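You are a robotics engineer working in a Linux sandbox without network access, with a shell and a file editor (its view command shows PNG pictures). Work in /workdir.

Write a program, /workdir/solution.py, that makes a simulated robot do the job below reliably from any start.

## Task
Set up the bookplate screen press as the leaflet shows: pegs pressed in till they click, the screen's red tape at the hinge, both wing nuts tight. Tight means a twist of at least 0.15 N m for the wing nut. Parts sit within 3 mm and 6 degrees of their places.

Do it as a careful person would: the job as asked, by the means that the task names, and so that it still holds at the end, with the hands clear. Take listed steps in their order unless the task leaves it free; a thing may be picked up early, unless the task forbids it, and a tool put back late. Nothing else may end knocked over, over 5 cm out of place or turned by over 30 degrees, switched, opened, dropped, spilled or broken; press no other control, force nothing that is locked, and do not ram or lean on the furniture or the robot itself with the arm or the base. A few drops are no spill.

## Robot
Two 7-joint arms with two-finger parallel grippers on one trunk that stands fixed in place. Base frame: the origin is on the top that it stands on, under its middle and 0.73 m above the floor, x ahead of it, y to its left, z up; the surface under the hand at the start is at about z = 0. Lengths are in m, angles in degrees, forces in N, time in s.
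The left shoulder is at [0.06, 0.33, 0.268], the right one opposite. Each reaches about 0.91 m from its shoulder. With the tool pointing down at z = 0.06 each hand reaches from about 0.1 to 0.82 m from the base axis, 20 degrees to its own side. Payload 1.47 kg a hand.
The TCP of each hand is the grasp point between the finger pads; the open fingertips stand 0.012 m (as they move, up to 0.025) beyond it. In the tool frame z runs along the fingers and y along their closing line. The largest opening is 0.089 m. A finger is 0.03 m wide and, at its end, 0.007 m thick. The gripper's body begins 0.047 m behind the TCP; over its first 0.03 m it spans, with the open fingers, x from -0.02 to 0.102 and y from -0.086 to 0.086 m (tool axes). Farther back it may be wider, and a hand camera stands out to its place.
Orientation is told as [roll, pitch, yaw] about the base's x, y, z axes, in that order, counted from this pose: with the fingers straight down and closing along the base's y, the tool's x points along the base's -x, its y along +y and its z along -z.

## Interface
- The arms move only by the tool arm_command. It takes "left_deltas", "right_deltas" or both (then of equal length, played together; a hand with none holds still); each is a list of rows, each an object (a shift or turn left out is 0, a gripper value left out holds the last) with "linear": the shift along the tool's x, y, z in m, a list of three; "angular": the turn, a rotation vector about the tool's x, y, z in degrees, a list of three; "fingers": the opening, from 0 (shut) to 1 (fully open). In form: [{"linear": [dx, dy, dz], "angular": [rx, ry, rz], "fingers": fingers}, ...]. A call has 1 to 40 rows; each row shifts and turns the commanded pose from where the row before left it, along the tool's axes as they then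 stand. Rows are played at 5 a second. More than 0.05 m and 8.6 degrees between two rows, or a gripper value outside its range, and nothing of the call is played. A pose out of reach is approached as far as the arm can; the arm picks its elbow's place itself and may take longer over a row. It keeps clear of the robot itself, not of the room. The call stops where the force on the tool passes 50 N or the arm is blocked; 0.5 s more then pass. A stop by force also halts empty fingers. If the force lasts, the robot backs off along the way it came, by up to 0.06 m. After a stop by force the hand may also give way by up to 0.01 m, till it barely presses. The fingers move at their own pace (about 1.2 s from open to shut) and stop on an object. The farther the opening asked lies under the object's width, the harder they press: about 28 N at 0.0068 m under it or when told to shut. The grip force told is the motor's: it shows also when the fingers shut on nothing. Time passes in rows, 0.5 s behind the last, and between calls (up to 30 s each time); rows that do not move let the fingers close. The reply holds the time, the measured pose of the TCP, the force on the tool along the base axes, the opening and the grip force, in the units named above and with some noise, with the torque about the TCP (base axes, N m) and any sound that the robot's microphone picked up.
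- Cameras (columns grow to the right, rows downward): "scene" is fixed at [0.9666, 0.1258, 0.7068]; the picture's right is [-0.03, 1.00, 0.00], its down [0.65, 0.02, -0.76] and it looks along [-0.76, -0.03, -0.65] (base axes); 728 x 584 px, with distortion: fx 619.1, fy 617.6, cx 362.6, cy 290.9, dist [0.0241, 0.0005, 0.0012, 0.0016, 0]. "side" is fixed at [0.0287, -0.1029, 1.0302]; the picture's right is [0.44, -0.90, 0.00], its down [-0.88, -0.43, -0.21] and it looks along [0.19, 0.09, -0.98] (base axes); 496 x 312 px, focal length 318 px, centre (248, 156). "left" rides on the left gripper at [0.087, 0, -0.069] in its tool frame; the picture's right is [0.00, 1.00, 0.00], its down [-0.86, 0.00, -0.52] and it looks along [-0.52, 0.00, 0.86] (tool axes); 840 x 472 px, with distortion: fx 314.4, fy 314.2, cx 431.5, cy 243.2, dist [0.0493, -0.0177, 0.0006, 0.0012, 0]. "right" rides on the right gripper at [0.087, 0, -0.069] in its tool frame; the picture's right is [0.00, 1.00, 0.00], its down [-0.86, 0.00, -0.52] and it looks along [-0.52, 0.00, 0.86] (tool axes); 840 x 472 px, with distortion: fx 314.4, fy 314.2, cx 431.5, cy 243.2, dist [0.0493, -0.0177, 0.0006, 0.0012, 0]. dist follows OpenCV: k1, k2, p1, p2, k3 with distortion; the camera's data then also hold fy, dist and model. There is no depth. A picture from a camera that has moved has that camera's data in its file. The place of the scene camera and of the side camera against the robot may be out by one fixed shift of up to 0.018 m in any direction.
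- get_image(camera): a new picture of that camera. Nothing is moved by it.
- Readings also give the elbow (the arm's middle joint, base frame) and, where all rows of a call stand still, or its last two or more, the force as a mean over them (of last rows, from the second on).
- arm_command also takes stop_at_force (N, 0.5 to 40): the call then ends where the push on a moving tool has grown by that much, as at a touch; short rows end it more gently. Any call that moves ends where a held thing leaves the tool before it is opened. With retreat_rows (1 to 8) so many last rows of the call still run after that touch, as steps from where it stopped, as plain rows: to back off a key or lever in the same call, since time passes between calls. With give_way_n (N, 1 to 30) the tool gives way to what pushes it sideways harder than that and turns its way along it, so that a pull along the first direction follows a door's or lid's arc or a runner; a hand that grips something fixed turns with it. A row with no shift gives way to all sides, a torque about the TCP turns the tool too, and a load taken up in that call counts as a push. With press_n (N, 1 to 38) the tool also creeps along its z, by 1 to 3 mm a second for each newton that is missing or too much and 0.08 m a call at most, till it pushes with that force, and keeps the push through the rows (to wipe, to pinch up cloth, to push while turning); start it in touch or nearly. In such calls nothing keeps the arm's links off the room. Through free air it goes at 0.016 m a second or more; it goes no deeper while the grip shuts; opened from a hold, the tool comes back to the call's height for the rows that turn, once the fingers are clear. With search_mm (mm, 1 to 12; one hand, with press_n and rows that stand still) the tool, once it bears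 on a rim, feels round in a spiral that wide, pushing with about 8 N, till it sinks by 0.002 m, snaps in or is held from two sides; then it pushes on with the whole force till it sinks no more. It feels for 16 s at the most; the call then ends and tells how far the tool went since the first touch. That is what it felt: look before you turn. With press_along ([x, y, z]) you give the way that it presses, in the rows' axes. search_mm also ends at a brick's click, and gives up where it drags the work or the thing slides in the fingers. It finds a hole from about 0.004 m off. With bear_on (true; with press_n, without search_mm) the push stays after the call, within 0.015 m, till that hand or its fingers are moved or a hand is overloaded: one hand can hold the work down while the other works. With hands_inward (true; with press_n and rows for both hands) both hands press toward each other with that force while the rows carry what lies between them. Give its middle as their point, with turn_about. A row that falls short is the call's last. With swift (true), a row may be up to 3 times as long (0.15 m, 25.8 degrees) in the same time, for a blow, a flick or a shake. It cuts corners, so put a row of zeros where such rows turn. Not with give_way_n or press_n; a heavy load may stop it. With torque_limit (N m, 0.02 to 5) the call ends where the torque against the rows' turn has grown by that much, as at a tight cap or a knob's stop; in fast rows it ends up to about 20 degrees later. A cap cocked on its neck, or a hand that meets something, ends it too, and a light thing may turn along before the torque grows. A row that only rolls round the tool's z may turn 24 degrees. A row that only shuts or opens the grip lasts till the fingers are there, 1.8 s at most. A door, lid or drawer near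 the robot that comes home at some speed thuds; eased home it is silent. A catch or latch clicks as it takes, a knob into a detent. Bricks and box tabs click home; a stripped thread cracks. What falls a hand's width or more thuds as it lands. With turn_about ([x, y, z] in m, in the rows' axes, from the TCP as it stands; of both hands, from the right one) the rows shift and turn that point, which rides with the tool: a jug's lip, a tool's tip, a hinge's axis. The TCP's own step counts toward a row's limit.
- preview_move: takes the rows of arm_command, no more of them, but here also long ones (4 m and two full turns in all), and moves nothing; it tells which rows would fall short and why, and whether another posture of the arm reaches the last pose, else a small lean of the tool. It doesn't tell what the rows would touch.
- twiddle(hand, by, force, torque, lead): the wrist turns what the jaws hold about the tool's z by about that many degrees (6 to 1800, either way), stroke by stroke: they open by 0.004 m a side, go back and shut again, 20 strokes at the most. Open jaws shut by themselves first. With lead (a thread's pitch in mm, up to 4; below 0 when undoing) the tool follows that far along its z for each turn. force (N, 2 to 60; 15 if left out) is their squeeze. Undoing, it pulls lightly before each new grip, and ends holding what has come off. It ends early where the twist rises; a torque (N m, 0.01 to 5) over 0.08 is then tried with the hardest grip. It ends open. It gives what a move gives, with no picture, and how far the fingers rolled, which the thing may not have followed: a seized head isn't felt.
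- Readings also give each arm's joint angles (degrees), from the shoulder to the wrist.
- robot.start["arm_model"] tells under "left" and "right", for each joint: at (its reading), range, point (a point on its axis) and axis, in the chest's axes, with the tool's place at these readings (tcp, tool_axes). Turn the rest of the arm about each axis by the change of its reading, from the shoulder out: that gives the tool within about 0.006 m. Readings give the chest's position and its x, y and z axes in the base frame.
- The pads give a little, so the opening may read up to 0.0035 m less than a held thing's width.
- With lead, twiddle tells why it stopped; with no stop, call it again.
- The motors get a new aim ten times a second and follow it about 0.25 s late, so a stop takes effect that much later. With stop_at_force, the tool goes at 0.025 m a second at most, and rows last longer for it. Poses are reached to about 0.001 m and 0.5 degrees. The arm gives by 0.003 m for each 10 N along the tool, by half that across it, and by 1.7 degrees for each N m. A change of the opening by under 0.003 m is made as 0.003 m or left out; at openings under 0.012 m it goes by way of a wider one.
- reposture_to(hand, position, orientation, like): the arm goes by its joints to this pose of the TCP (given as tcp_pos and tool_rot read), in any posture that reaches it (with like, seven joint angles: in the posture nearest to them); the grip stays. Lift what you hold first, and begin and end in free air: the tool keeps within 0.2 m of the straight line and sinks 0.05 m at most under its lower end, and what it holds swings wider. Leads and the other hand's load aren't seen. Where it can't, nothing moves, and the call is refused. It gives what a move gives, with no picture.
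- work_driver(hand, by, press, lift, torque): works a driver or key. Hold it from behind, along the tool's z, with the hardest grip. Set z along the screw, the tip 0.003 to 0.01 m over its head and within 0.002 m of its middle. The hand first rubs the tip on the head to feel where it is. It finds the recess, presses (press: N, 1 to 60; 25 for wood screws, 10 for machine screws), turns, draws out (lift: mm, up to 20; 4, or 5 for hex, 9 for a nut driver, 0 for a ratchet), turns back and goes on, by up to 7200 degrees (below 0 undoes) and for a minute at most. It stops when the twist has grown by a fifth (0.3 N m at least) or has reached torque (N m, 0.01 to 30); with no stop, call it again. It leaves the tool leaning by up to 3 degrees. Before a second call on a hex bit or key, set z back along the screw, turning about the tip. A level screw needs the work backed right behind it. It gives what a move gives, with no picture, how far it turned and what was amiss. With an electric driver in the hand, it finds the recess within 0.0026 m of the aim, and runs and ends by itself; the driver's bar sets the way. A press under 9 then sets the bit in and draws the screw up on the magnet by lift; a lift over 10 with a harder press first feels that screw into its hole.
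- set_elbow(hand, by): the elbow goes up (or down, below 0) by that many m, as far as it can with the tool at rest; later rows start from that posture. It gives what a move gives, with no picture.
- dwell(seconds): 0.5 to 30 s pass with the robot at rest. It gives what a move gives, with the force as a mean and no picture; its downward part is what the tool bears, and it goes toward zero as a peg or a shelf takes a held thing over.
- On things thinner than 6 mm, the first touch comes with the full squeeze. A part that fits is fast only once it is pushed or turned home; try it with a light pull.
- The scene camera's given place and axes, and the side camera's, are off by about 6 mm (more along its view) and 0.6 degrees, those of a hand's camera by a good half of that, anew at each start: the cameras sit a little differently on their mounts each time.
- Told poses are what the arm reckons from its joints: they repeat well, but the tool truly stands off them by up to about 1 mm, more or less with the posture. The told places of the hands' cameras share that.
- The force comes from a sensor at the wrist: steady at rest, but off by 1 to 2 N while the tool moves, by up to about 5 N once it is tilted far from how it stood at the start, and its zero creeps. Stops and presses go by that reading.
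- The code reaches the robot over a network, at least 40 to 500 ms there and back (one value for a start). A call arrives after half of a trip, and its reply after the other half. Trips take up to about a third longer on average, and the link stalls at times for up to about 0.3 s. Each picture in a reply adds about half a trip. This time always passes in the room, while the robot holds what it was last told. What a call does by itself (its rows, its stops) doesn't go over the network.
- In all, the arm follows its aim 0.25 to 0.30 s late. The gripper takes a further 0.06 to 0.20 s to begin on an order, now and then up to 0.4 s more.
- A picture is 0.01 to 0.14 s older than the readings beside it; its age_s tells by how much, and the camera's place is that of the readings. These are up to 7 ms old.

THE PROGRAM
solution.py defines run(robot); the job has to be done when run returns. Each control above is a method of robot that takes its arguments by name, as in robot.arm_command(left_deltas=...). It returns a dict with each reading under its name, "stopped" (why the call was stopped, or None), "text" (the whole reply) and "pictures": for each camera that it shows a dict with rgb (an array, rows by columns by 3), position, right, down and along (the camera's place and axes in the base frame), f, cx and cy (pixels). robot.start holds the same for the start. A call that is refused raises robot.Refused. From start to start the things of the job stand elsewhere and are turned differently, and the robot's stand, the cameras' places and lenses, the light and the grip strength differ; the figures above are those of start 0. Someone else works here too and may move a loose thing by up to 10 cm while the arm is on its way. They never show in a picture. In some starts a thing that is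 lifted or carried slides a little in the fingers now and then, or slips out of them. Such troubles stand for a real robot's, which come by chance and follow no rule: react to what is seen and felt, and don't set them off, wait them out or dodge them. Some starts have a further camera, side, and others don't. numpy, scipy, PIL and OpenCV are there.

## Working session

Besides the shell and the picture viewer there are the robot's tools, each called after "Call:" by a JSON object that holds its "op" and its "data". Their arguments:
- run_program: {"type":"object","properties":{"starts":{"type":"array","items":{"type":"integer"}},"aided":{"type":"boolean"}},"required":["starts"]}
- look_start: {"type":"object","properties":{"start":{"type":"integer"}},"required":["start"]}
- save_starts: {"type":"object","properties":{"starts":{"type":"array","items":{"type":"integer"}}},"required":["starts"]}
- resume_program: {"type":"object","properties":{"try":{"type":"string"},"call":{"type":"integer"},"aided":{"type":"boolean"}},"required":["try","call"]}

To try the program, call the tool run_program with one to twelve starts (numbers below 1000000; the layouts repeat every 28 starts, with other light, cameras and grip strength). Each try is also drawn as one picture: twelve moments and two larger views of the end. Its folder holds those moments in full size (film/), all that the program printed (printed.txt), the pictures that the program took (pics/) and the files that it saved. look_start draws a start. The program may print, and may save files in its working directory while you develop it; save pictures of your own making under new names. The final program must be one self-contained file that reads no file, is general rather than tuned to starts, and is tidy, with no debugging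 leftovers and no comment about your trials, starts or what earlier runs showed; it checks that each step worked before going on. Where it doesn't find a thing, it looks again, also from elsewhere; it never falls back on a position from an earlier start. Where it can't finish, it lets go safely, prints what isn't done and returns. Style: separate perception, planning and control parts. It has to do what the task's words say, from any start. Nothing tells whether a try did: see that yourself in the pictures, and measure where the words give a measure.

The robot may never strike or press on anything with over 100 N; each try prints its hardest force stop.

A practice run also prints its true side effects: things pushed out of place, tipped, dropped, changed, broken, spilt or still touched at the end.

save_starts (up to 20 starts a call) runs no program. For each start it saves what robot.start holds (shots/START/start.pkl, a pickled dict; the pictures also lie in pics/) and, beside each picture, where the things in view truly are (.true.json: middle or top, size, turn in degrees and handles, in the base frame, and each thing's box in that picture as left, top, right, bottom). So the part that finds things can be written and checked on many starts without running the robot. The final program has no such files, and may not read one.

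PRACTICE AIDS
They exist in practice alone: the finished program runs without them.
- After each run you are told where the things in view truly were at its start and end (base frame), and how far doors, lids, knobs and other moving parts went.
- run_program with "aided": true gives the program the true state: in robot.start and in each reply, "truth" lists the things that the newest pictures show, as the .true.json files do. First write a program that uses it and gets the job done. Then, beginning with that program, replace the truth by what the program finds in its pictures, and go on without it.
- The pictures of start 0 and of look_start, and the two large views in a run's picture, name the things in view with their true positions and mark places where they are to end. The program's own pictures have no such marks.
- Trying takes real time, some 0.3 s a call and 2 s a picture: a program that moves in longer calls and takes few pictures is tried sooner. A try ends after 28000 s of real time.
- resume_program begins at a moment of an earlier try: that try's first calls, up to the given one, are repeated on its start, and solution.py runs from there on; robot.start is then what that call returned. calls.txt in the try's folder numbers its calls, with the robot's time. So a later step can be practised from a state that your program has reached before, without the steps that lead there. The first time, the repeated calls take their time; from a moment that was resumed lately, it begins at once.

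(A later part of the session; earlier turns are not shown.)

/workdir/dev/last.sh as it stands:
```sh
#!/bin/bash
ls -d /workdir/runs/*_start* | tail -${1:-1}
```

```bash
cd /workdir; cat src/30_planning.py src/32_choice.py
```

```text
# ======================================================================================
# Planning
# ======================================================================================

def skin(corners, spacing):
    """Points spread over the surface of the box around some corners."""
    ticks = [np.linspace(a, b, int(np.ceil((b - a) / spacing)) + 1)
             for a, b in zip(corners.min(0), corners.max(0))]
    grid = np.stack(np.meshgrid(*ticks, indexing="ij"), -1)
    inner = np.zeros(grid.shape[:3], bool)
    inner[1:-1, 1:-1, 1:-1] = True
    return grid[~inner]


@lru_cache(maxsize=64)
def hand_skin(opening, coarse=False):
    """Points on the fingers and on the rest of the hand, in the tool frame."""
    fingers, scale = finger_boxes(opening), 2.5 * MM if coarse else MM
    return (np.vstack([skin(corners, 5 * scale) for corners in fingers[:4]]),
            np.vstack([skin(corners, 8 * scale) for corners in fingers[4:]]
                      + [skin(corners, 16 * MM) for corners in HAND_BOXES]))


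def clearance(points, blocks, radius=0.0, enough=0.05):
    """The least distance from some spheres to the blocks, capped at what is enough."""
    points = points.reshape(-1, 3)
    middle = (points.min(0) + points.max(0)) / 2
    spread = np.linalg.norm(points - middle, axis=1).max() + radius + enough
    return min([enough] + [float(block.distance(points).min()) - radius for block in blocks
                           if block.distance(middle) < spread])


class Kinematics:
    """One arm's joints: forward and inverse, for many postures at once."""
    LINK_RADIUS = 55 * MM
    BERTH = 35 * MM     # how far the robot keeps one arm from the other

    def __init__(self, start, side):
        model = start["arm_model"][side]
        chest = rigid(np.array(start["chest axes"]).T, start["chest position"])
        self.zero = np.array(model["at"], float)
        self.low, self.high = np.array(model["range"], float).T
        self.points = transform(chest, model["point"])
        self.axes = np.array(model["axis"]) @ chest[:3, :3].T
        self.axes /= np.linalg.norm(self.axes, axis=1, keepdims=True)
        axes = Rotation.from_matrix(np.array(model["tool_axes"]).T).as_matrix()
        self.tool = chest @ rigid(axes, model["tcp"])
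        self.base = self.points[0]
        self.sense = np.sign(self.axes[0, 2])

    def forward(self, joints):
        """Tool poses, and each joint's point and axis, for rows of joint angles."""
        angles = np.radians(np.atleast_2d(joints) - self.zero)
        chain = np.tile(np.eye(4), (len(angles), 1, 1))
        points, axes = np.empty((2, len(angles), 7, 3))
        for k, (point, axis) in enumerate(zip(self.points, self.axes)):
            points[:, k] = chain[:, :3, :3] @ point + chain[:, :3, 3]
            axes[:, k] = chain[:, :3, :3] @ axis
            cross, angle = np.cross(np.eye(3), axis), angles[:, k, None, None]
            link = np.tile(np.eye(4), (len(angles), 1, 1))
            link[:, :3, :3] += np.sin(angle) * cross + (1 - np.cos(angle)) * (cross @ cross)
            link[:, :3, 3] = point - link[:, :3, :3] @ point
            chain = chain @ link
        return chain @ self.tool, points, axes

    def solve(self, targets, seed=None):
        """Elbow-up postures for tool poses, and whether each reaches its pose."""
        targets = np.reshape(targets, (-1, 4, 4))
        joints = self._guess(targets) if seed is None else np.broadcast_to(seed, (len(targets), 7))
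        free = np.array([1, 1, 0.1, 1, 1, 1, 1])
        for _ in range(30):
            tools, points, axes = self.forward(joints)
            spin = targets[:, :3, :3] @ tools[:, :3, :3].transpose(0, 2, 1)
            error = np.c_[targets[:, :3, 3] - tools[:, :3, 3],
                          0.3 * Rotation.from_matrix(spin).as_rotvec()]
            reached = np.linalg.norm(error, axis=1) < 0.5 * MM
            if reached.all():
                break
            levers = np.cross(axes, tools[:, None, :3, 3] - points)
            slopes = np.concatenate([levers, 0.3 * axes], axis=2) * free[:, None]
            normal = slopes.transpose(0, 2, 1) @ slopes + 1e-4 * np.eye(6)
            step = np.degrees(slopes @ np.linalg.solve(normal, error[..., None]))[..., 0] * free
            step /= np.maximum(1, np.abs(step).max(1, keepdims=True) / 20)
            joints = joints + step
            if seed is None:
                joints[:, 6] = (joints[:, 6] + 180) % 360 - 180
            joints[:, :6] = np.clip(joints[:, :6], self.low[:6], self.high[:6])
        return joints, reached

    def upright(self, joints):
        """The posture that holds the tool at the same pose with the elbow straight up."""
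        (posture,), (reached,) = self.solve(self.forward(joints)[0])
        posture[6] += 360 * np.round((joints[6] - posture[6]) / 360)
        return posture if reached else joints

    def bearing(self, points):
        """The angle of the first joint that faces each point."""
        away = points - self.base
        return self.sense * np.degrees(np.arctan2(away[..., 1], away[..., 0]))

    def _guess(self, targets):
        joints = np.tile([0.0, -10, 0, 135, 0, 55, 0], (len(targets), 1))
        joints[:, 0] = self.bearing(targets[:, :3, 3] - 0.22 * targets[:, :3, 2])
        tools, _, axes = self.forward(joints)
        spin = tools[:, :3, :3].transpose(0, 2, 1) @ targets[:, :3, :3]
        twist = np.arctan2(spin[:, 1, 0] - spin[:, 0, 1], spin[:, 0, 0] + spin[:, 1, 1])
        joints[:, 6] = np.degrees(twist) * np.sign((axes[:, 6] * tools[:, :3, 2]).sum(1))
        return joints

    def strain(self, joints):
        """Zero for an easy posture; one and more near a joint's end or a singular posture."""
        joints = np.atleast_2d(joints)
        easy = np.array([(-120, 120), (-60, 55), (-40, 40), (60, 160), (-70, 70), (30, 110),
                         (-140, 140)])
        hard = np.array([(-170, 170), (-100, 90), (-100, 100), (20, 177), (-130, 130), (10, 160),
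                         (-168, 168)])
        share = (joints[..., None] - easy) / (hard - easy)
        return (np.maximum(share, 0) ** 2).max((1, 2))

    def link_spheres(self, joints):
        """Middles of the spheres that fill the upper arm, the forearm and the wrist."""
        _, points, _ = self.forward(joints)
        shares = np.linspace(0, 1, 7)[:, None]
        return np.concatenate([points[:, a, None] * (1 - shares) + points[:, b, None] * shares
                               for a, b in ((1, 3), (3, 4), (4, 6))], axis=1)

    def blocks(self, joints, tool, opening, berth=0.0):
        """The whole arm as an obstacle, with a berth round its foot and links."""
        return (self.column(berth)
                + [Block(shift(*middle), np.zeros(3), self.LINK_RADIUS + 5 * MM + berth)
                   for middle in self.link_spheres(joints)[0]]
                + [Block.around(tool, corners) for corners in HAND_BOXES + finger_boxes(opening)])

    def column(self, berth=0.0):
        """The fixed foot of the arm."""
        foot = shift(*self.base[:2])
        return [Block.around(foot, box((0, 0), (0, 0), (0, 170)), 48 * MM + berth),
                Block.around(foot, box((0, 0), (0, 0), (220, 280)), 68 * MM + 1.6 * berth),
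                Block.around(foot, box((0, 0), (0, 0), (-80, -50)), 78 * MM),
                Block.around(foot, box((-100, -40), (-30, 30), (0, 70)))]


class Router:
    """Finds clear ways for one arm among the blocks, high enough to pass over unseen things."""
    MARGIN, CRUISE = 15 * MM, 75 * MM

    def __init__(self, kinematics, blocks, opening, load=None):
        self.kinematics, self.blocks = kinematics, blocks
        self.points = np.vstack(hand_skin(opening, coarse=True) + (() if load is None else (load,)))

    def room(self, joints):
        """The clearance of hand, load and links in each posture."""
        tools = self.kinematics.forward(joints)[0]
        links = self.kinematics.link_spheres(joints)
        column = self.kinematics.column()
        return np.array([min(clearance(transform(tool, self.points), self.blocks + column),
                             clearance(spheres, self.blocks, Kinematics.LINK_RADIUS))
                         for tool, spheres in zip(tools, links)])

    def route(self, start, goal):
        """Postures from one posture to another, or None."""
        start = self.kinematics.upright(start)
        least = np.minimum(self.MARGIN, self.room([start, goal]) - 2 * MM)
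        for care, stops in ((care, stops) for care in (1, 0.4)
                            for stops in self._detours(start, goal)):
            path = np.vstack([np.linspace(a, b, int(np.abs(b - a).max() / 4) + 2)[1:]
                              for a, b in zip(stops, stops[1:])])
            tools = self.kinematics.forward(np.vstack([start, path]))[0]
            from_ends = tools[1:, None, :3, 3] - tools[[0, -1], :3, 3]
            lowest = (tools[:, 2, :3] @ self.points.T).min(1) + tools[:, 2, 3]
            climb = lowest[[0, -1]] - 3 * MM + np.linalg.norm(from_ends[..., :2], axis=2)
            needed = (least + 0.15 * np.linalg.norm(from_ends, axis=2)).min(1)
            if ((lowest[1:] >= np.minimum(self.CRUISE, climb.min(1) - 10 * MM)).all()
                    and (self.room(path) >= np.minimum(needed, care * np.minimum(self.MARGIN, needed))).all()):
                return path
        return None

    def _detours(self, start, goal):
        """Ways to try: straight, over the top, and with the hand drawn in toward the arm's foot."""
        yield [start, goal]
        ends = self.kinematics.forward([start, goal])[0]
        for height in (0.13, 0.2, 0.28, 0.36):
            raised = ends.copy()
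            raised[:, 2, 3] = np.maximum(ends[:, 2, 3], height)
            tops, reached = self.kinematics.solve(raised, np.array([start, goal]))
            tops = np.where(reached[:, None], tops, [start, goal])
            yield [start, *tops, goal]
            for radius in (0.3, 0.21):
                near = shift(*self.kinematics.base[:2]) @ shift(radius, 0, height) @ DOWN
                tucked = tops.copy()
                tucked[:, 1:6] = self.kinematics.solve(near)[0][0, 1:6]
                tucked[:, 0] = self.kinematics.bearing(raised[:, :3, 3])
                for spins in (tops[:, 6], tops[0, 6], tops[1, 6]):
                    tucked[:, 6] = spins
                    yield [start, tops[0], *tucked, tops[1], goal]


def sight_pose(target, distance, yaw, lean):
    """The tool pose that shows a point in the free part of the picture.

    The line of sight has the given compass direction and leans that far from the vertical.
    """
    return (shift(*target) @ turn("z", yaw) @ turn("y", -lean) @ shift(z=distance)
            @ turn("y", 20) @ DOWN @ shift(*-CAMERA_SEAT))


STAND_OFF = 45 * MM
LIFT = 16 * MM
HOVER = 10 * MM
HANDOVER_GAP = 9 * MM
DEAREST = 3.0


def raised(pose, height):
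    return shift(z=height) @ pose


def backed(tool, distance):
    return tool @ shift(z=-distance)


def way_out(tool):
    """The poses through which a part is lifted: straight up, then back along the fingers."""
    return [raised(tool, LIFT), backed(raised(tool, LIFT), STAND_OFF - LIFT)]


def load_skin(load):
    """Points on a held part, in the tool frame."""
    return np.vstack([transform(load.pose, skin(corners, 10 * MM))
                      for corners in load.kind.shape.solids])


def nominal_load(kind, grasp):
    return Load(kind, invert(grasp.tool), grasp.width)


def seating_tools(load, seat):
    """The tool poses with which a held part sits in a seat."""
    return [seat @ twin @ invert(load.pose) for twin in load.kind.twins]


def nearest(poses, pose):
    """Of some poses, the one that is turned least from another."""
    return max(poses, key=lambda other: np.trace(other[:3, :3].T @ pose[:3, :3]))


@dataclass
class Plan:
    """A tool pose that was chosen for one arm."""
    side: str
    tool: np.ndarray
    joints: np.ndarray
    opening: float
    cost: float
    grasp: Grasp = None


def cheapest_of(plans):
    return min(filter(None, plans), key=lambda plan: plan.cost, default=None)


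class Planner:
    """Chooses tool poses for one arm: easy to reach and with room round the hand.

    Poses near the shunned ones, which have failed before, count as dearer.
    """

    def __init__(self, side, kinematics, blocks, shunned=()):
        self.side, self.kinematics, self.blocks, self.shunned = side, kinematics, blocks, shunned
        self.with_column = blocks + kinematics.column()

    def crowding(self, way, joints, opening):
        """Zero where the arm has plenty of room along some poses, infinite where it has none."""
        fingers, body = hand_skin(opening)
        if any(clearance(transform(pose, fingers), self.with_column, enough=2 * MM) < 0.8 * MM
               for pose in way):
            return np.inf
        room = min(clearance(self.kinematics.link_spheres(joints), self.blocks,
                             Kinematics.LINK_RADIUS),
                   *[clearance(transform(pose, body), self.with_column) for pose in way])
        if room < 4 * MM:
            return np.inf
        beside = clearance(transform(raised(way[0], 5 * MM), fingers), self.with_column)
        return max(0, 1 - beside / (7 * MM)) + max(0, 1 - room / (25 * MM))

    def cheapest(self, ways, openings, costs=0.0, limit=np.inf, allowed=lambda way: True):
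        """The best of some ways, each a list of poses of which the first is the goal, or None.

        The first opening is the best; the others are for lack of room.
        """
        if not len(ways):
            return None
        ways = np.array(ways)
        joints, reached = self.kinematics.solve(ways[:, 0])
        ends, also_reached = self.kinematics.solve(ways[:, -1], joints)
        strains = np.maximum(self.kinematics.strain(joints), self.kinematics.strain(ends))
        costs = np.where(reached & also_reached & (strains < 1), costs + 1.5 * strains, np.inf)
        for failed in self.shunned:
            costs += [2 * np.all(np.less(gap(way[0], failed), (20 * MM, 12))) for way in ways]
        best = None
        for k in np.argsort(costs):
            if costs[k] >= limit:
                break
            for rank, opening in enumerate(openings if allowed(ways[k]) else ()):
                cost = costs[k] + 0.3 * rank + self.crowding(ways[k], joints[k], opening)
                if cost < limit:
                    best, limit = Plan(self.side, ways[k, 0], joints[k], opening, cost), cost
                if cost < costs[k] + 0.4:
                    break
        return best

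    def sight(self, target, distance, yaw, lean):
        """A pose from which the camera has a free view of a point, if possible the one asked."""
        def unhidden(way):
            eye = transform(way[0], CAMERA_SEAT)
            points = level_grid(target + (0, 0, 10 * MM), 12 * MM, 12 * MM).reshape(-1, 3)
            return not any(block.hides(points, eye).any() and block.distance(target) > 8 * MM
                           for block in self.with_column)

        swerves = list(itertools.product(range(-160, 181, 20), (0, -15, 15, 30)))
        ways = [[sight_pose(target, distance, yaw + round_by, lean + lean_by)]
                for round_by, lean_by in swerves]
        return self.cheapest(ways, [MAX_OPENING], np.abs(swerves).sum(1) / 150, allowed=unhidden)

    def pick(self, thing, grasp, limit=np.inf, near=None):
        """The best way to apply a grasp to a thing, if need be near a given tool pose."""
        def lifts_freely(way):
            load = load_skin(Load(thing.kind, invert(way[0]) @ thing.pose, grasp.width))
            return all(clearance(transform(pose, load), self.with_column, enough=4 * MM) > 3 * MM
                       for pose in way_out(way[0]))

        tools = [thing.pose @ twin @ grasp.tool for twin in thing.kind.twins]
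        ways = [[backed(tool, STAND_OFF * share) for share in (0, 0.4, 1)] + way_out(tool)
                for tool in tools if tool[2, 2] < -0.6 and abs(tool[2, 1]) < 0.15
                and (near is None or np.all(np.less(gap(tool, near), (12 * MM, 12))))]
        openings = [round(min(MAX_OPENING, grasp.width + grasp.slack + gain * MM), 3)
                    for gain in (14, 7)]
        plan = self.cheapest(ways, openings, grasp.cost, limit, lifts_freely)
        return plan and replace(plan, grasp=grasp)

    def put(self, load, seat):
        """The best way to set a held part into a seat."""
        ways = [[raised(tool, (load.kind.rims[0] + HOVER) * share) for share in (0, 0.5, 1)]
                for tool in seating_tools(load, seat)]
        return self.cheapest(ways, [round(load.width + gain * MM, 3) for gain in (8, 4)])

    def set_down(self, load, rest, places, costs):
        """The best way to lay a held part on one of some places; rest is how it lies at the origin."""
        tools = [shift(*place) @ turn("z", yaw) @ rest @ invert(load.pose)
                 for place in places for yaw in range(0, 360, 30)]
        return self.cheapest([[raised(tool, MM), *way_out(tool)] for tool in tools],
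                             [round(min(MAX_OPENING, load.width + 14 * MM), 3)],
                             np.repeat(costs, 12))

    def screw(self, nut):
        """The tool pose halfway through a stroke of half a turn on a nut; the camera faces out."""
        away = nut[:3, 3] - self.kinematics.base
        tool = (shift(*nut[:3, 3]) @ turn("z", 180 + np.degrees(np.arctan2(away[1], away[0])))
                @ NUT_GRIP.tool)
        way = [tool @ turn("z", angle) for angle in (0, -45, 45, -90, 90)]
        return self.cheapest([way], [WING_ROOM])


def hands_fit(giver_opening, taker, taker_opening):
    """The room between two hands at a handover; taker is one tool's pose in the other's frame."""
    blocks = [Block.around(np.eye(4), corners)
              for corners in finger_boxes(giver_opening) + HAND_BOXES]
    fingers, body = hand_skin(taker_opening)
    return min(min(clearance(transform(backed(taker, back), fingers), blocks),
                   clearance(transform(backed(taker, back), body), blocks) - 8 * MM)
               for back in (0, 15 * MM, STAND_OFF))


def plan_handover(giver, taker, load, seat):
    """Plans for two arms by which a held part passes to a grasp that can seat it, or None."""
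    options = []
    for grasp in (grasp for grasp in load.kind.puts if slant(grasp.tips) < 20):
        put = taker.put(nominal_load(load.kind, grasp), seat)
        for twin in load.kind.twins if put else ():
            other = load.pose @ twin @ grasp.tool
            if np.abs(other[:3, 1]).max() > 0.992:
                room = hands_fit(load.width + HANDOVER_GAP, other, grasp.width + HANDOVER_GAP)
                blind = other[2, 0] < -0.5
                if room > MM:
                    options.append((put.cost + grasp.cost + blind - min(room / (10 * MM), 0.5),
                                    other, grasp))
    best, least = None, np.inf
    for cost, other, grasp in sorted(options, key=lambda option: option[0])[:4]:
        give, take = meeting(giver, taker, load, other, grasp)
        if give and (total := cost + give.cost + take.cost) < least:
            best, least = (give, replace(take, grasp=grasp, cost=total)), total
    return best


def meeting(giver, taker, load, other, grasp):
    """Where two hands best meet, both slanting down, with the taker at a pose on the giver."""
    across = np.array([0, 0, 1]) - other[:3, 2]
    up = -np.array([0, 0, 1]) - other[:3, 2]
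    up = up if np.linalg.norm(up) > 0.3 else np.array([1.0, 0, 0])
    axes = np.array([across, np.cross(up, across), np.cross(across, np.cross(up, across))])
    frame = rigid((axes / np.linalg.norm(axes, axis=1, keepdims=True)).T,
                  transform(load.pose, load.kind.shape.middle))
    toward = 90 * np.sign(taker.kinematics.base[1])
    tools = np.array([shift(x, y, z) @ turn("z", toward + yaw) @ turn("x", roll) @ invert(frame)
                      for x in (0.2, 0.26, 0.32) for y in (-0.08, 0, 0.08) for z in (0.11, 0.15)
                      for yaw in (-50, -25, 0, 25, 50) for roll in (-25, 0, 25)])
    costs = tools[:, 2, 3]
    for planner, poses in ((giver, tools), (taker, tools @ other)):
        joints, reached = planner.kinematics.solve(poses)
        costs = costs + np.where(reached, planner.kinematics.strain(joints), np.inf)
    for tool in tools[np.argsort(costs)[:40]]:
        plans = [planner.cheapest([[pose, backed(pose, 2 * STAND_OFF)]],
                                  [round(width + HANDOVER_GAP, 3)], limit=1.5)
                 for planner, pose, width in ((giver, tool, load.width),
                                              (taker, tool @ other, grasp.width))]
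        if all(plans):
            return plans
    return None, None


def plan_fetch(planners, thing, seat):
    """The pick with which a thing can be brought to a seat, by one hand if possible, or None."""
    kind, best, least = thing.kind, None, DEAREST
    for grasp in sorted(kind.puts, key=lambda grasp: grasp.cost):
        for planner in planners:
            pick = planner.pick(thing, grasp, least)
            put = pick and planner.put(nominal_load(kind, grasp), seat)
            if put and pick.cost + put.cost < least:
                best, least = pick, pick.cost + put.cost
    if best:
        return best
    for grasp in kind.takes:
        for planner, other in (planners, planners[::-1]):
            pick = planner.pick(thing, grasp, least)
            passing = pick and plan_handover(planner, other, nominal_load(kind, grasp), seat)
            if passing and pick.cost + passing[1].cost < least:
                best, least = pick, pick.cost + passing[1].cost
    return best


def loose_grasps(thing):
    """Grasps from all round that will do for moving a thing, though they may turn it a little."""
    corners = transform(thing.pose, thing.kind.shape.corners)
    height = max(corners[:, 2].min() + 2.5 * MM, corners[:, 2].max() - 22 * MM)
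    _, sides, along = cv2.minAreaRect(np.float32(corners[:, :2] / MM))
    along += 90 * (sides[1] > sides[0])
    for skew in range(-90, 90, 15):
        base = shift(*thing.middle[:2], height) @ turn("z", along + skew)
        span = 2 * np.abs(transform(invert(base), corners)[:, 1]).max() / MM
        if span < MAX_OPENING / MM - 7:
            yield from grasps(invert(thing.pose) @ base, min(sides), LEANS + (-45, 45), BOTH_WAYS,
                              abs(skew) / 40, span - min(sides))


def plan_shift(planners, thing):
    """The best pick with which a thing can be moved to another place on the table, or None."""
    best = None
    for grasp in sorted([*thing.kind.puts, *loose_grasps(thing)], key=lambda grasp: grasp.cost):
        for planner in planners:
            if not best or grasp.cost < best.cost:
                best = planner.pick(thing, grasp, best.cost if best else np.inf) or best
    return best


def free_places(planners, bench, kind, shun):
    """Roomy places on the table within easy reach of both arms, away from a point, with costs."""
    grid = bench.grid * (1, 1, 0)
    blocks = bench.blocks() + bench.walls
    blocks += [block for planner in planners for block in planner.kinematics.column()]
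    room = np.min([block.distance(grid + (0, 0, height)) for block in blocks
                   for height in (5 * MM, 90 * MM)], axis=0)
    room = np.minimum(room, bench.inset(grid)) - kind.shape.radius
    reaches = np.array([np.linalg.norm((grid - planner.kinematics.base)[:, :2], axis=1)
                        for planner in planners])
    costs = (2 * np.maximum(0, 1 - room / (55 * MM)) + 10 * np.maximum(0, 0.27 - reaches.min(0))
             + 2 * np.maximum(0, reaches.max(0) - 0.6) + 3 * np.maximum(0, reaches.min(0) - 0.5))
    fit = (room > 12 * MM) & (np.linalg.norm((grid - shun)[:, :2], axis=1) > kind.shape.radius + 0.04)
    order = np.flatnonzero(fit)[np.argsort(costs[fit])][:30]
    return grid[order], costs[order]


def probe_offsets(radius):
    """Small shifts round a middle, the middle first, with which to feel for a hole."""
    angles = np.radians([0, 180, 60, 240, 120, 300])
    return [np.zeros(2), *(radius * np.c_[np.cos(angles), np.sin(angles)])]
```

```bash
cd /workdir; cat src/40_control.py src/90_run.py; cat dev/spy.py dev/lib3.py
```

```text
# ======================================================================================
# Control
# ======================================================================================

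class Hand:
    """One arm with its gripper and camera. It keeps track of its aim, the commanded pose."""
    ROW_SHIFT, ROW_TURN, CALL_ROWS = 40 * MM, 8.0, 40
    STIFFNESS = 2 / MM
    TWIST_GIVE = 1.7
    TOUCH = 8.0

    def __init__(self, robot, side):
        self.robot, self.side, self.sign = robot, side, 1 if side == "left" else -1
        self.kinematics, self.camera = Kinematics(robot.start, side), Camera()
        self.reply, self.load, self.tare, self.twist_tare = robot.start, None, np.zeros(3), 0.0
        self.aim = self.pose
        self.park = shift(0.2, self.sign * 0.52, 0.26) @ turn("z", self.sign * 100) @ DOWN
        self.parked_blocks = self.kinematics.blocks(self.kinematics.solve(self.park)[0][0],
                                                    self.park, MAX_OPENING, Kinematics.BERTH)

    # ---- Readings

    def _reading(self, name):
        return np.array(self.reply[f"{self.side}_{name}"], float)

    @property
    def pose(self):
        rotation = Rotation.from_euler("xyz", self._reading("tool_rot"), degrees=True).as_matrix()
        return rigid(rotation, self._reading("tcp_pos")) @ DOWN

    @property
    def joints(self):
        return self._reading("joint angles")

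    @property
    def opening(self):
        return float(self._reading("grip_width"))

    @property
    def force(self):
        return self._reading("force") - self.tare

    @property
    def twist(self):
        return float(self._reading("moment")[2]) - self.twist_tare

    @property
    def clicked(self):
        return "snap" in str(self.reply.get("heard"))

    def blocks(self, berth=0.0):
        return self.kinematics.blocks(self.joints, self.pose, self.opening, berth)

    def load_blocks(self):
        return self.load.kind.shape.blocks(self.pose @ self.load.pose) if self.load else []

    def holds(self, width, slack=0.0):
        """Whether the fingers have stopped on something of that width."""
        return max(width / 2, width - 4 * MM) < self.opening < width + slack + 2.5 * MM

    @property
    def has_lost_load(self):
        return self.opening < min(self.load.width / 2, 10 * MM)

    def check_load(self):
        if self.has_lost_load:
            raise Trouble(f"the {self.load.kind.name} slipped out of the fingers")

    # ---- Free moves

    def _send(self, rows, **options):
        self.reply = self.robot.arm_command(**{f"{self.side}_deltas": rows}, **options)

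    def follow(self, poses, step=ROW_SHIFT, twist=ROW_TURN, **options):
        """Moves through some poses; tells whether nothing stopped the hand."""
        marks = [self.aim]
        for goal in poses:
            start, (distance, angle) = marks[-1], gap(marks[-1], goal)
            count = max(1, int(np.ceil(max(distance / step, angle / twist) - 1e-6)))
            marks += [blend(start, goal, (k + 1) / count) for k in range(count)]
        rows = [dict(zip(("linear", "angular"), (part.tolist() for part in difference(a, b))))
                for a, b in zip(marks, marks[1:])]
        for first in range(0, len(rows), self.CALL_ROWS):
            self._send(rows[first:first + self.CALL_ROWS], **options)
            if self.reply["stopped"] or any("out of reach" in key for key in self.reply):
                self.aim = self.pose
                return False
        self.aim = poses[-1]
        return True

    def move(self, *poses, **options):
        """Moves through some poses, and makes sure of it."""
        if not self.follow(poses, **options):
            if self.reply["stopped"] or np.any(np.greater(gap(self.pose, poses[-1]), (4 * MM, 3))):
                raise Trouble(f"the {self.side} hand fell short ({self.reply['stopped']})")

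    def sweep(self, path, goal):
        """Follows a route of postures to a goal pose, in stretches between which the elbow is
        raised again."""
        poses, first = [*self.kinematics.forward(path[:-1])[0], goal], 0
        while first < len(path):
            swing = np.abs(path[first:] - path[first]) * (1, 1, 1, 0.5, 0.5, 0.5, 0.3)
            last = first + np.argmax(np.append(swing.max(1) > 45, True))
            kept = [self.aim]
            for pose, after in zip(poses[first:last], poses[first + 1:last]):
                if np.any(np.greater(gap(kept[-1], after), (self.ROW_SHIFT, self.ROW_TURN))):
                    kept.append(pose)
            self.move(*kept[1:], poses[last - 1])
            elbow = self.kinematics.forward(path[last - 1])[1][0, 3]
            if np.linalg.norm(self._reading("elbow") - elbow) > 0.06:
                self.raise_elbow()
            first = last
        self.settle(1.5 * MM)

    def raise_elbow(self):
        self.reply = self.robot.set_elbow(hand=self.side, by=0.1)
        if self.reply["stopped"]:
            self.aim = self.pose
            raise Trouble(f"the {self.side} arm was stopped ({self.reply['stopped']})")

    def settle(self, tolerance=0.8 * MM):
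        """Corrects what the tool is off its aim in free air."""
        goal = self.aim
        for _ in range(3):
            distance, angle = gap(self.pose, goal)
            if distance < tolerance and angle < 0.5:
                break
            self.aim = blend(goal, self.pose, 1.0 if distance > 1.5 * MM else 0.6)
            self.move(goal)
            self.aim = goal

    def grip(self, opening):
        if abs(opening - self.opening) > 1.5 * MM:
            self._send([{"fingers": float(np.clip(opening / MAX_OPENING, 0, 1))}])

    def rest(self):
        """Comes to rest in free air and takes what the wrist then bears as no force."""
        self.reply = self.robot.dwell(seconds=0.5)
        self.tare, self.twist_tare = self._reading("force"), self._reading("moment")[2]

    def look(self, others):
        self.rest()
        picture = self.robot.get_image(camera=self.side)["pictures"][self.side]
        return View(picture, self.pose, self.opening, self.camera,
                    [*others, *self.kinematics.column()])

    # ---- Moves that expect a touch

    def advance(self, goal):
        """Goes straight to a pose unless it touches something; returns how far it fell short."""
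        if self.follow([goal], step=5 * MM, stop_at_force=self.TOUCH):
            return 0.0
        return gap(self.pose, goal)[0]

    def take(self, tool, grasp, name):
        """Goes the last way to a tool pose and shuts the fingers on the thing there."""
        opening = self.opening
        self.move(backed(tool, min(STAND_OFF, gap(self.pose, tool)[0])))
        short = self.advance(backed(tool, 8 * MM))
        if not short:
            self.settle(1.0 * MM)
            short = self.advance(tool)
        if short > 2.5 * MM:
            raise Trouble(f"the fingers touched something on their way to the {name}")
        self.grip(0)
        if not self.holds(grasp.width, grasp.slack):
            self.grip(opening)
            raise Trouble(f"the fingers did not close on the {name}")

    def let_go(self, opening):
        """Takes the push off what the fingers hold, opens them and rises clear."""
        self.load = None
        self.relax()
        self.grip(opening)
        self.move(raised(self.aim, 10 * MM), step=5 * MM)
        self.move(raised(self.aim, STAND_OFF - 10 * MM))

    def lower(self, goal, limit):
        """Steps down onto a pose till it meets a force or hears a click; returns its height over it.

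        In free air the tool is kept over the goal; in touch it gives way to side forces, and goes
        against the outward creep of an arm that pushes down.
        """
        inward = (self.kinematics.base - goal[:3, 3])[:2]
        inward /= np.linalg.norm(inward)
        for _ in range(70):
            force, miss = self.force, (goal - self.pose)[:3, 3]
            if force[2] > limit or miss[2] > 5 * MM:
                break
            if np.linalg.norm(force) < 1.2:
                drop, side = 2 * MM, 0.5 * miss[:2] * (np.linalg.norm(miss[:2]) > 0.4 * MM)
            else:
                drop, side = 1.2 * MM, 0.7 * force[:2] / self.STIFFNESS
                side += 0.5 * drop * inward * (force[2] > 2)
            self.move(shift(*side, -drop) @ self.aim)
            if self.clicked:
                break
        return self.pose[2, 3] - goal[2, 3]

    def relax(self, push=1.0):
        """Gives way till only a light push downward is left."""
        for _ in range(4):
            excess = self.force - (0, 0, push)
            if np.linalg.norm(excess) < 1.8:
                break
            drift = self.pose[:3, 3] - self.aim[:3, 3]
            share = 1 - push / max(push, self.force[2])
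            step = share * drift if self.force[2] > 5 else 0.8 * excess / self.STIFFNESS
            self.move(shift(*step) @ self.aim)

    def roll(self, angle, lead, torque):
        """Turns a nut along its thread; tells whether it met the torque on the way."""
        self.follow([self.aim @ shift(z=lead * part / 360) @ turn("z", part)
                     for part in (angle / 2, angle)], twist=18, torque_limit=torque)
        if self.reply["stopped"] and "torque" not in self.reply["stopped"]:
            raise Trouble(f"the {self.side} hand was stopped ({self.reply['stopped']})")
        return bool(self.reply["stopped"])

    def regrip(self, angle, opening):
        """Opens the fingers, rolls by an angle and shuts them again."""
        self.relax()
        self.grip(opening)
        self.move(self.aim @ turn("z", angle / 2), self.aim @ turn("z", angle), twist=23)
        self.grip(0)

    def wrench(self, torque):
        """Turns a nut on by small steps till the wrist reads a torque; returns the last reading."""
        for _ in range(16):
            self.move(self.aim @ turn("z", 4))
            if self.twist >= torque:
                break
        twist = self.twist
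        self.move(self.aim @ turn("z", -self.TWIST_GIVE * twist))
        return twist


class Rig:
    """Both arms among the things on the bench; while one works, the other is parked."""

    def __init__(self, robot):
        self.hands = {side: Hand(robot, side) for side in ("left", "right")}
        self.bench = Bench(min(-0.42, self.hands["right"].pose[1, 3] - 0.14))
        self.shunned = []

    def other(self, hand):
        return self.hands["right" if hand.side == "left" else "left"]

    def surroundings(self, but=None):
        return self.bench.blocks(but) + self.bench.walls + [TABLE]

    def planner(self, hand, but=None):
        return Planner(hand.side, hand.kinematics,
                       self.surroundings(but) + self.other(hand).parked_blocks, self.shunned)

    def planners(self, but=None):
        return [self.planner(hand, but) for hand in self.hands.values()]

    def handiest(self, plans):
        """The cheapest of some plans if the way there is counted, too."""
        return min(filter(None, plans), default=None,
                   key=lambda plan: plan.cost + gap(self.hands[plan.side].pose, plan.tool)[0])

    def move(self, hand, goal, joints=None):
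        """Brings a hand to a pose by a clear way, with the other hand staying where it is."""
        other = self.other(hand)
        router = Router(hand.kinematics,
                        self.surroundings() + other.blocks(Kinematics.BERTH) + other.load_blocks(),
                        round(hand.opening, 3), hand.load and load_skin(hand.load))
        path = router.route(hand.joints, hand.kinematics.solve(goal, joints)[0][0])
        if path is None:
            raise Trouble(f"there is no clear way for the {hand.side} hand")
        hand.sweep(path, goal)

    def park(self, hand):
        if gap(hand.pose, hand.park)[0] > 10 * MM:
            self.move(hand, hand.park)

    def travel(self, hand, goal, joints=None):
        self.park(self.other(hand))
        self.move(hand, goal, joints)

    def look(self, hand):
        return hand.look(self.other(hand).blocks())

    def view_of(self, target, distance, yaw, lean, hands=None):
        """A picture of a point from about the given direction, or None if no hand can take it."""
        hands = hands or [hand for hand in self.hands.values() if not hand.load]
        plan = self.handiest([self.planner(hand).sight(target, distance, yaw, lean)
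                              for hand in hands])
        if plan is None:
            return None
        hand = self.hands[plan.side]
        self.travel(hand, plan.tool, plan.joints)
        return self.look(hand)


def run(robot):
    job = Job(robot)
    steps = list(job.steps())
    while steps and job.attempt(*steps[0]):
        steps.pop(0)
    job.finish()
    print("Not done: " + ", ".join(name for name, _ in steps) if steps else "The press is set up.")
KINDS={k.name:k for k in STEPS+[RACK,JAW_REST]}
class Pk(pickle.Pickler):
    def persistent_id(s,o): return ('K',o.name) if isinstance(o,Kind) else None
class Up(pickle.Unpickler):
    def persistent_load(s,p): return KINDS[p[1]]
    def find_class(s,m,n): return globals()[n] if n in('Thing','Block','Camera','Load') else super().find_class(m,n)
def plain(o): return {k:v for k,v in o.__dict__.items()}
def dump_state(job,robot,k):
    b=job.bench; B=lambda L:[(x.pose,x.half,x.radius) for x in L]; T=lambda L:[(t.kind.name,t.pose,t.score,t.floor) for t in L]
    st=dict(k=k,t=robot.last['t'],n=robot.n,board=b.board,table=b.table,leaflet=B(b.leaflet),seen=b.seen,loose=T(b.loose),fitted=T(b.fitted),
            hands={s:(h.camera.mount,h.camera.white,h.aim) for s,h in job.rig.hands.items()},start={a:robot.start[a] for a in('arm_model','chest axes','chest position')})
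    pickle.dump(st,open(f'state{k}.pkl','wb'))
def load_state(job,st):
    b=job.bench; b.set_board(st['table']); b.board=st['board']; b.leaflet=[Block(*x) for x in st['leaflet']]; b.seen=st['seen']
    b.loose[:]=[Thing(KINDS[n],p,s,(),f) for n,p,s,f in st['loose']]; b.fitted[:]=[Thing(KINDS[n],p,s,(),f,min(KINDS[n].seats,key=lambda S:gap(S,p)[0]),True) for n,p,s,f in st['fitted']]
    for s,h in job.rig.hands.items(): h.camera.mount,h.camera.white,h.aim=st['hands'][s]
def pz(T): return f"{T[:3,3]*1e3} h{heading(T):.1f} s{slant(T):.1f}"
def dz(a,b): l,r=difference(a,b); return f"{l*1e3}{r}"
def spy(robot):
    G=globals()
    def wrap(owner,name,post=None,pre=None):
        f=G[name] if owner is None else getattr(owner,name)
        def g(*a,**k):
            x=pre(*a,**k) if pre else None; t=time.process_time(); r=f(*a,**k)
            if post: robot.note(name,post(r,x,*a,**k),f'cpu{time.process_time()-t:.1f}')
            return r
        if owner is None: G[name]=g
        else: setattr(owner,name,g)
    def tr(kind,P):
        key={'jaw':'clamp','wing nut':'wing','yellow peg':'yellow','black peg':'black'}.get(kind.name,kind.name)
        c=[t for t in robot.truth or [] if key in t['name']]
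        if not c: return ''
        t=min(c,key=lambda t:np.linalg.norm(np.array(t['centre'])-P)); return f"TRUE d{(P-t['centre'])*1e3} y{t.get('yaw')} t{t.get('tilt')}"
    wrap(None,'fit_load',lambda r,x,v,l,*a:f"{l.kind.name} {a} {dz(l.pose,r)} {tr(l.kind,transform(v.tool@r,l.kind.shape.middle))}")
    wrap(None,'fit_offered',lambda r,x,v,k,p:f"{dz(p,r)} {tr(k,transform(r,k.shape.middle))}")
    wrap(Bench,'measure_board',lambda r,x,b,*a,**k:'NONE' if r is None else f"{dz(x,r)} {pz(r)} e{Fitter(BOARD,r,a[0],b.fitted_blocks()+b.loose_blocks()+list(a[1] if len(a)>1 else [])).judge(r).edge:.2f}",lambda b,*a,**k:b.board)
    wrap(Bench,'remeasure',lambda r,x,b,t,v:f"{t.kind.name} {r} {dz(x[0],t.pose)} sc{x[1]:.2f}>{t.score:.2f} {tr(t.kind,t.middle)}",lambda b,t,v:(t.pose,t.score))
    wrap(Bench,'inspect',lambda r,x,b,p,v:f"{p.kind.name} {r} {dz(p.seat,p.pose)} {tr(p.kind,transform(b.board,p.middle))}")
    wrap(Hand,'wrench',lambda r,x,h,t:f"{r:.2f} in {robot.n-x} calls",lambda h,t:robot.n)
    wrap(Bench,'forget',lambda r,x,b,t:f"{t.kind.name} {t.middle*1e3}")
    wrap(Bench,'discover',lambda r,x,b,v:' '.join(f"{t.kind.name}{(t.middle*1e3).round()}{t.score:.2f}" for t in b.loose if t not in x)+' missing:'+','.join(k.name for k in STEPS if b.missing(k)),lambda b,v:list(b.loose))
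    wrap(Handler,'pick_up',None,lambda s,t,p:robot.note('PICK',t.kind.name,t.middle*1e3,p.side,f'cost{p.cost:.1f} slant{slant(p.tool):.0f} open{p.opening*1e3:.0f}'))
    wrap(Handler,'hand_over',None,lambda *a:robot.note('HANDOVER'))
    wrap(Handler,'lay_down',None,lambda *a:robot.note('LAYDOWN'))
    wrap(Hand,'lower',lambda r,x,h,g,l,*a,**k:f"limit{l} above{r*1e3:.1f} off{(h.pose-g)[:2,3]*1e3} F{h.force} click{int(h.clicked)}")
    if 'more_spies' in G: more_spies(robot,wrap,tr)
def run(robot):
    robot=Rec(robot); st=None; t0=time.time()
    if RESUME:
        st=pickle.load(open(RESUME,'rb')); robot.start={**robot.start,**st['start']}; robot.n=st['n']
    spy(robot); job=Job(robot); P=print
    globals()['print']=lambda *a:(P(*a),robot.note('PRINT',*a))
    try:
        if st: load_state(job,st)
        for k,(name,action) in enumerate(job.steps()):
            if st and k<=st['k']: continue
            if k>LAST: break
            robot.tag=name; robot.note('STEP',k,name)
            if not job.attempt(name,action): P('GAVE UP',name); break
            dump_state(job,robot,k); robot.note('STATE',k,'call',robot.n)
        job.finish()
    except BaseException: P(traceback.format_exc()[-700:])
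    finally: robot.save(); P(f'real {time.time()-t0:.0f}s cpu {time.process_time():.0f}s')
exec(open('/workdir/dev/lib2.py').read())
import subprocess,time
exec(open('/workdir/dev/spy.py').read())
def last(): return '/workdir/'+subprocess.check_output('/workdir/dev/last.sh').decode().strip().replace('/workdir/','')
class FakeRobot:
    Refused=KeyError
    def __init__(s,st): s.start=st
def restore(d,k):
    st=pickle.load(open(f'{d}/state{k}.pkl','rb')); job=Job(FakeRobot({**start(int(d.split('start')[-1])%28),**st['start']})); load_state(job,st); return job
class Pics:
    def __init__(s,d,job): s.d=d; s.log=pickle.load(open(d+'/log.pkl','rb')); s.job=job
    def __getitem__(s,i):
        p=dict(s.log[i]); h=p['hand']; r=p['read']; p['rgb']=cv2.imdecode(p.pop('png'),1); H=s.job.rig.hands[h]; O=s.job.rig.other(H); H.reply=O.reply=r
        v=View(p,H.pose,H.opening,H.camera,O.blocks()+H.kinematics.column()); v.read=r; v.tag=p['tag']; v.side=h; v.truth=p.get('truth'); v.n=p['n']; return v
def near(b,x,y): return min(b.loose,key=lambda t:np.hypot(t.middle[0]*1e3-x,t.middle[1]*1e3-y))
```

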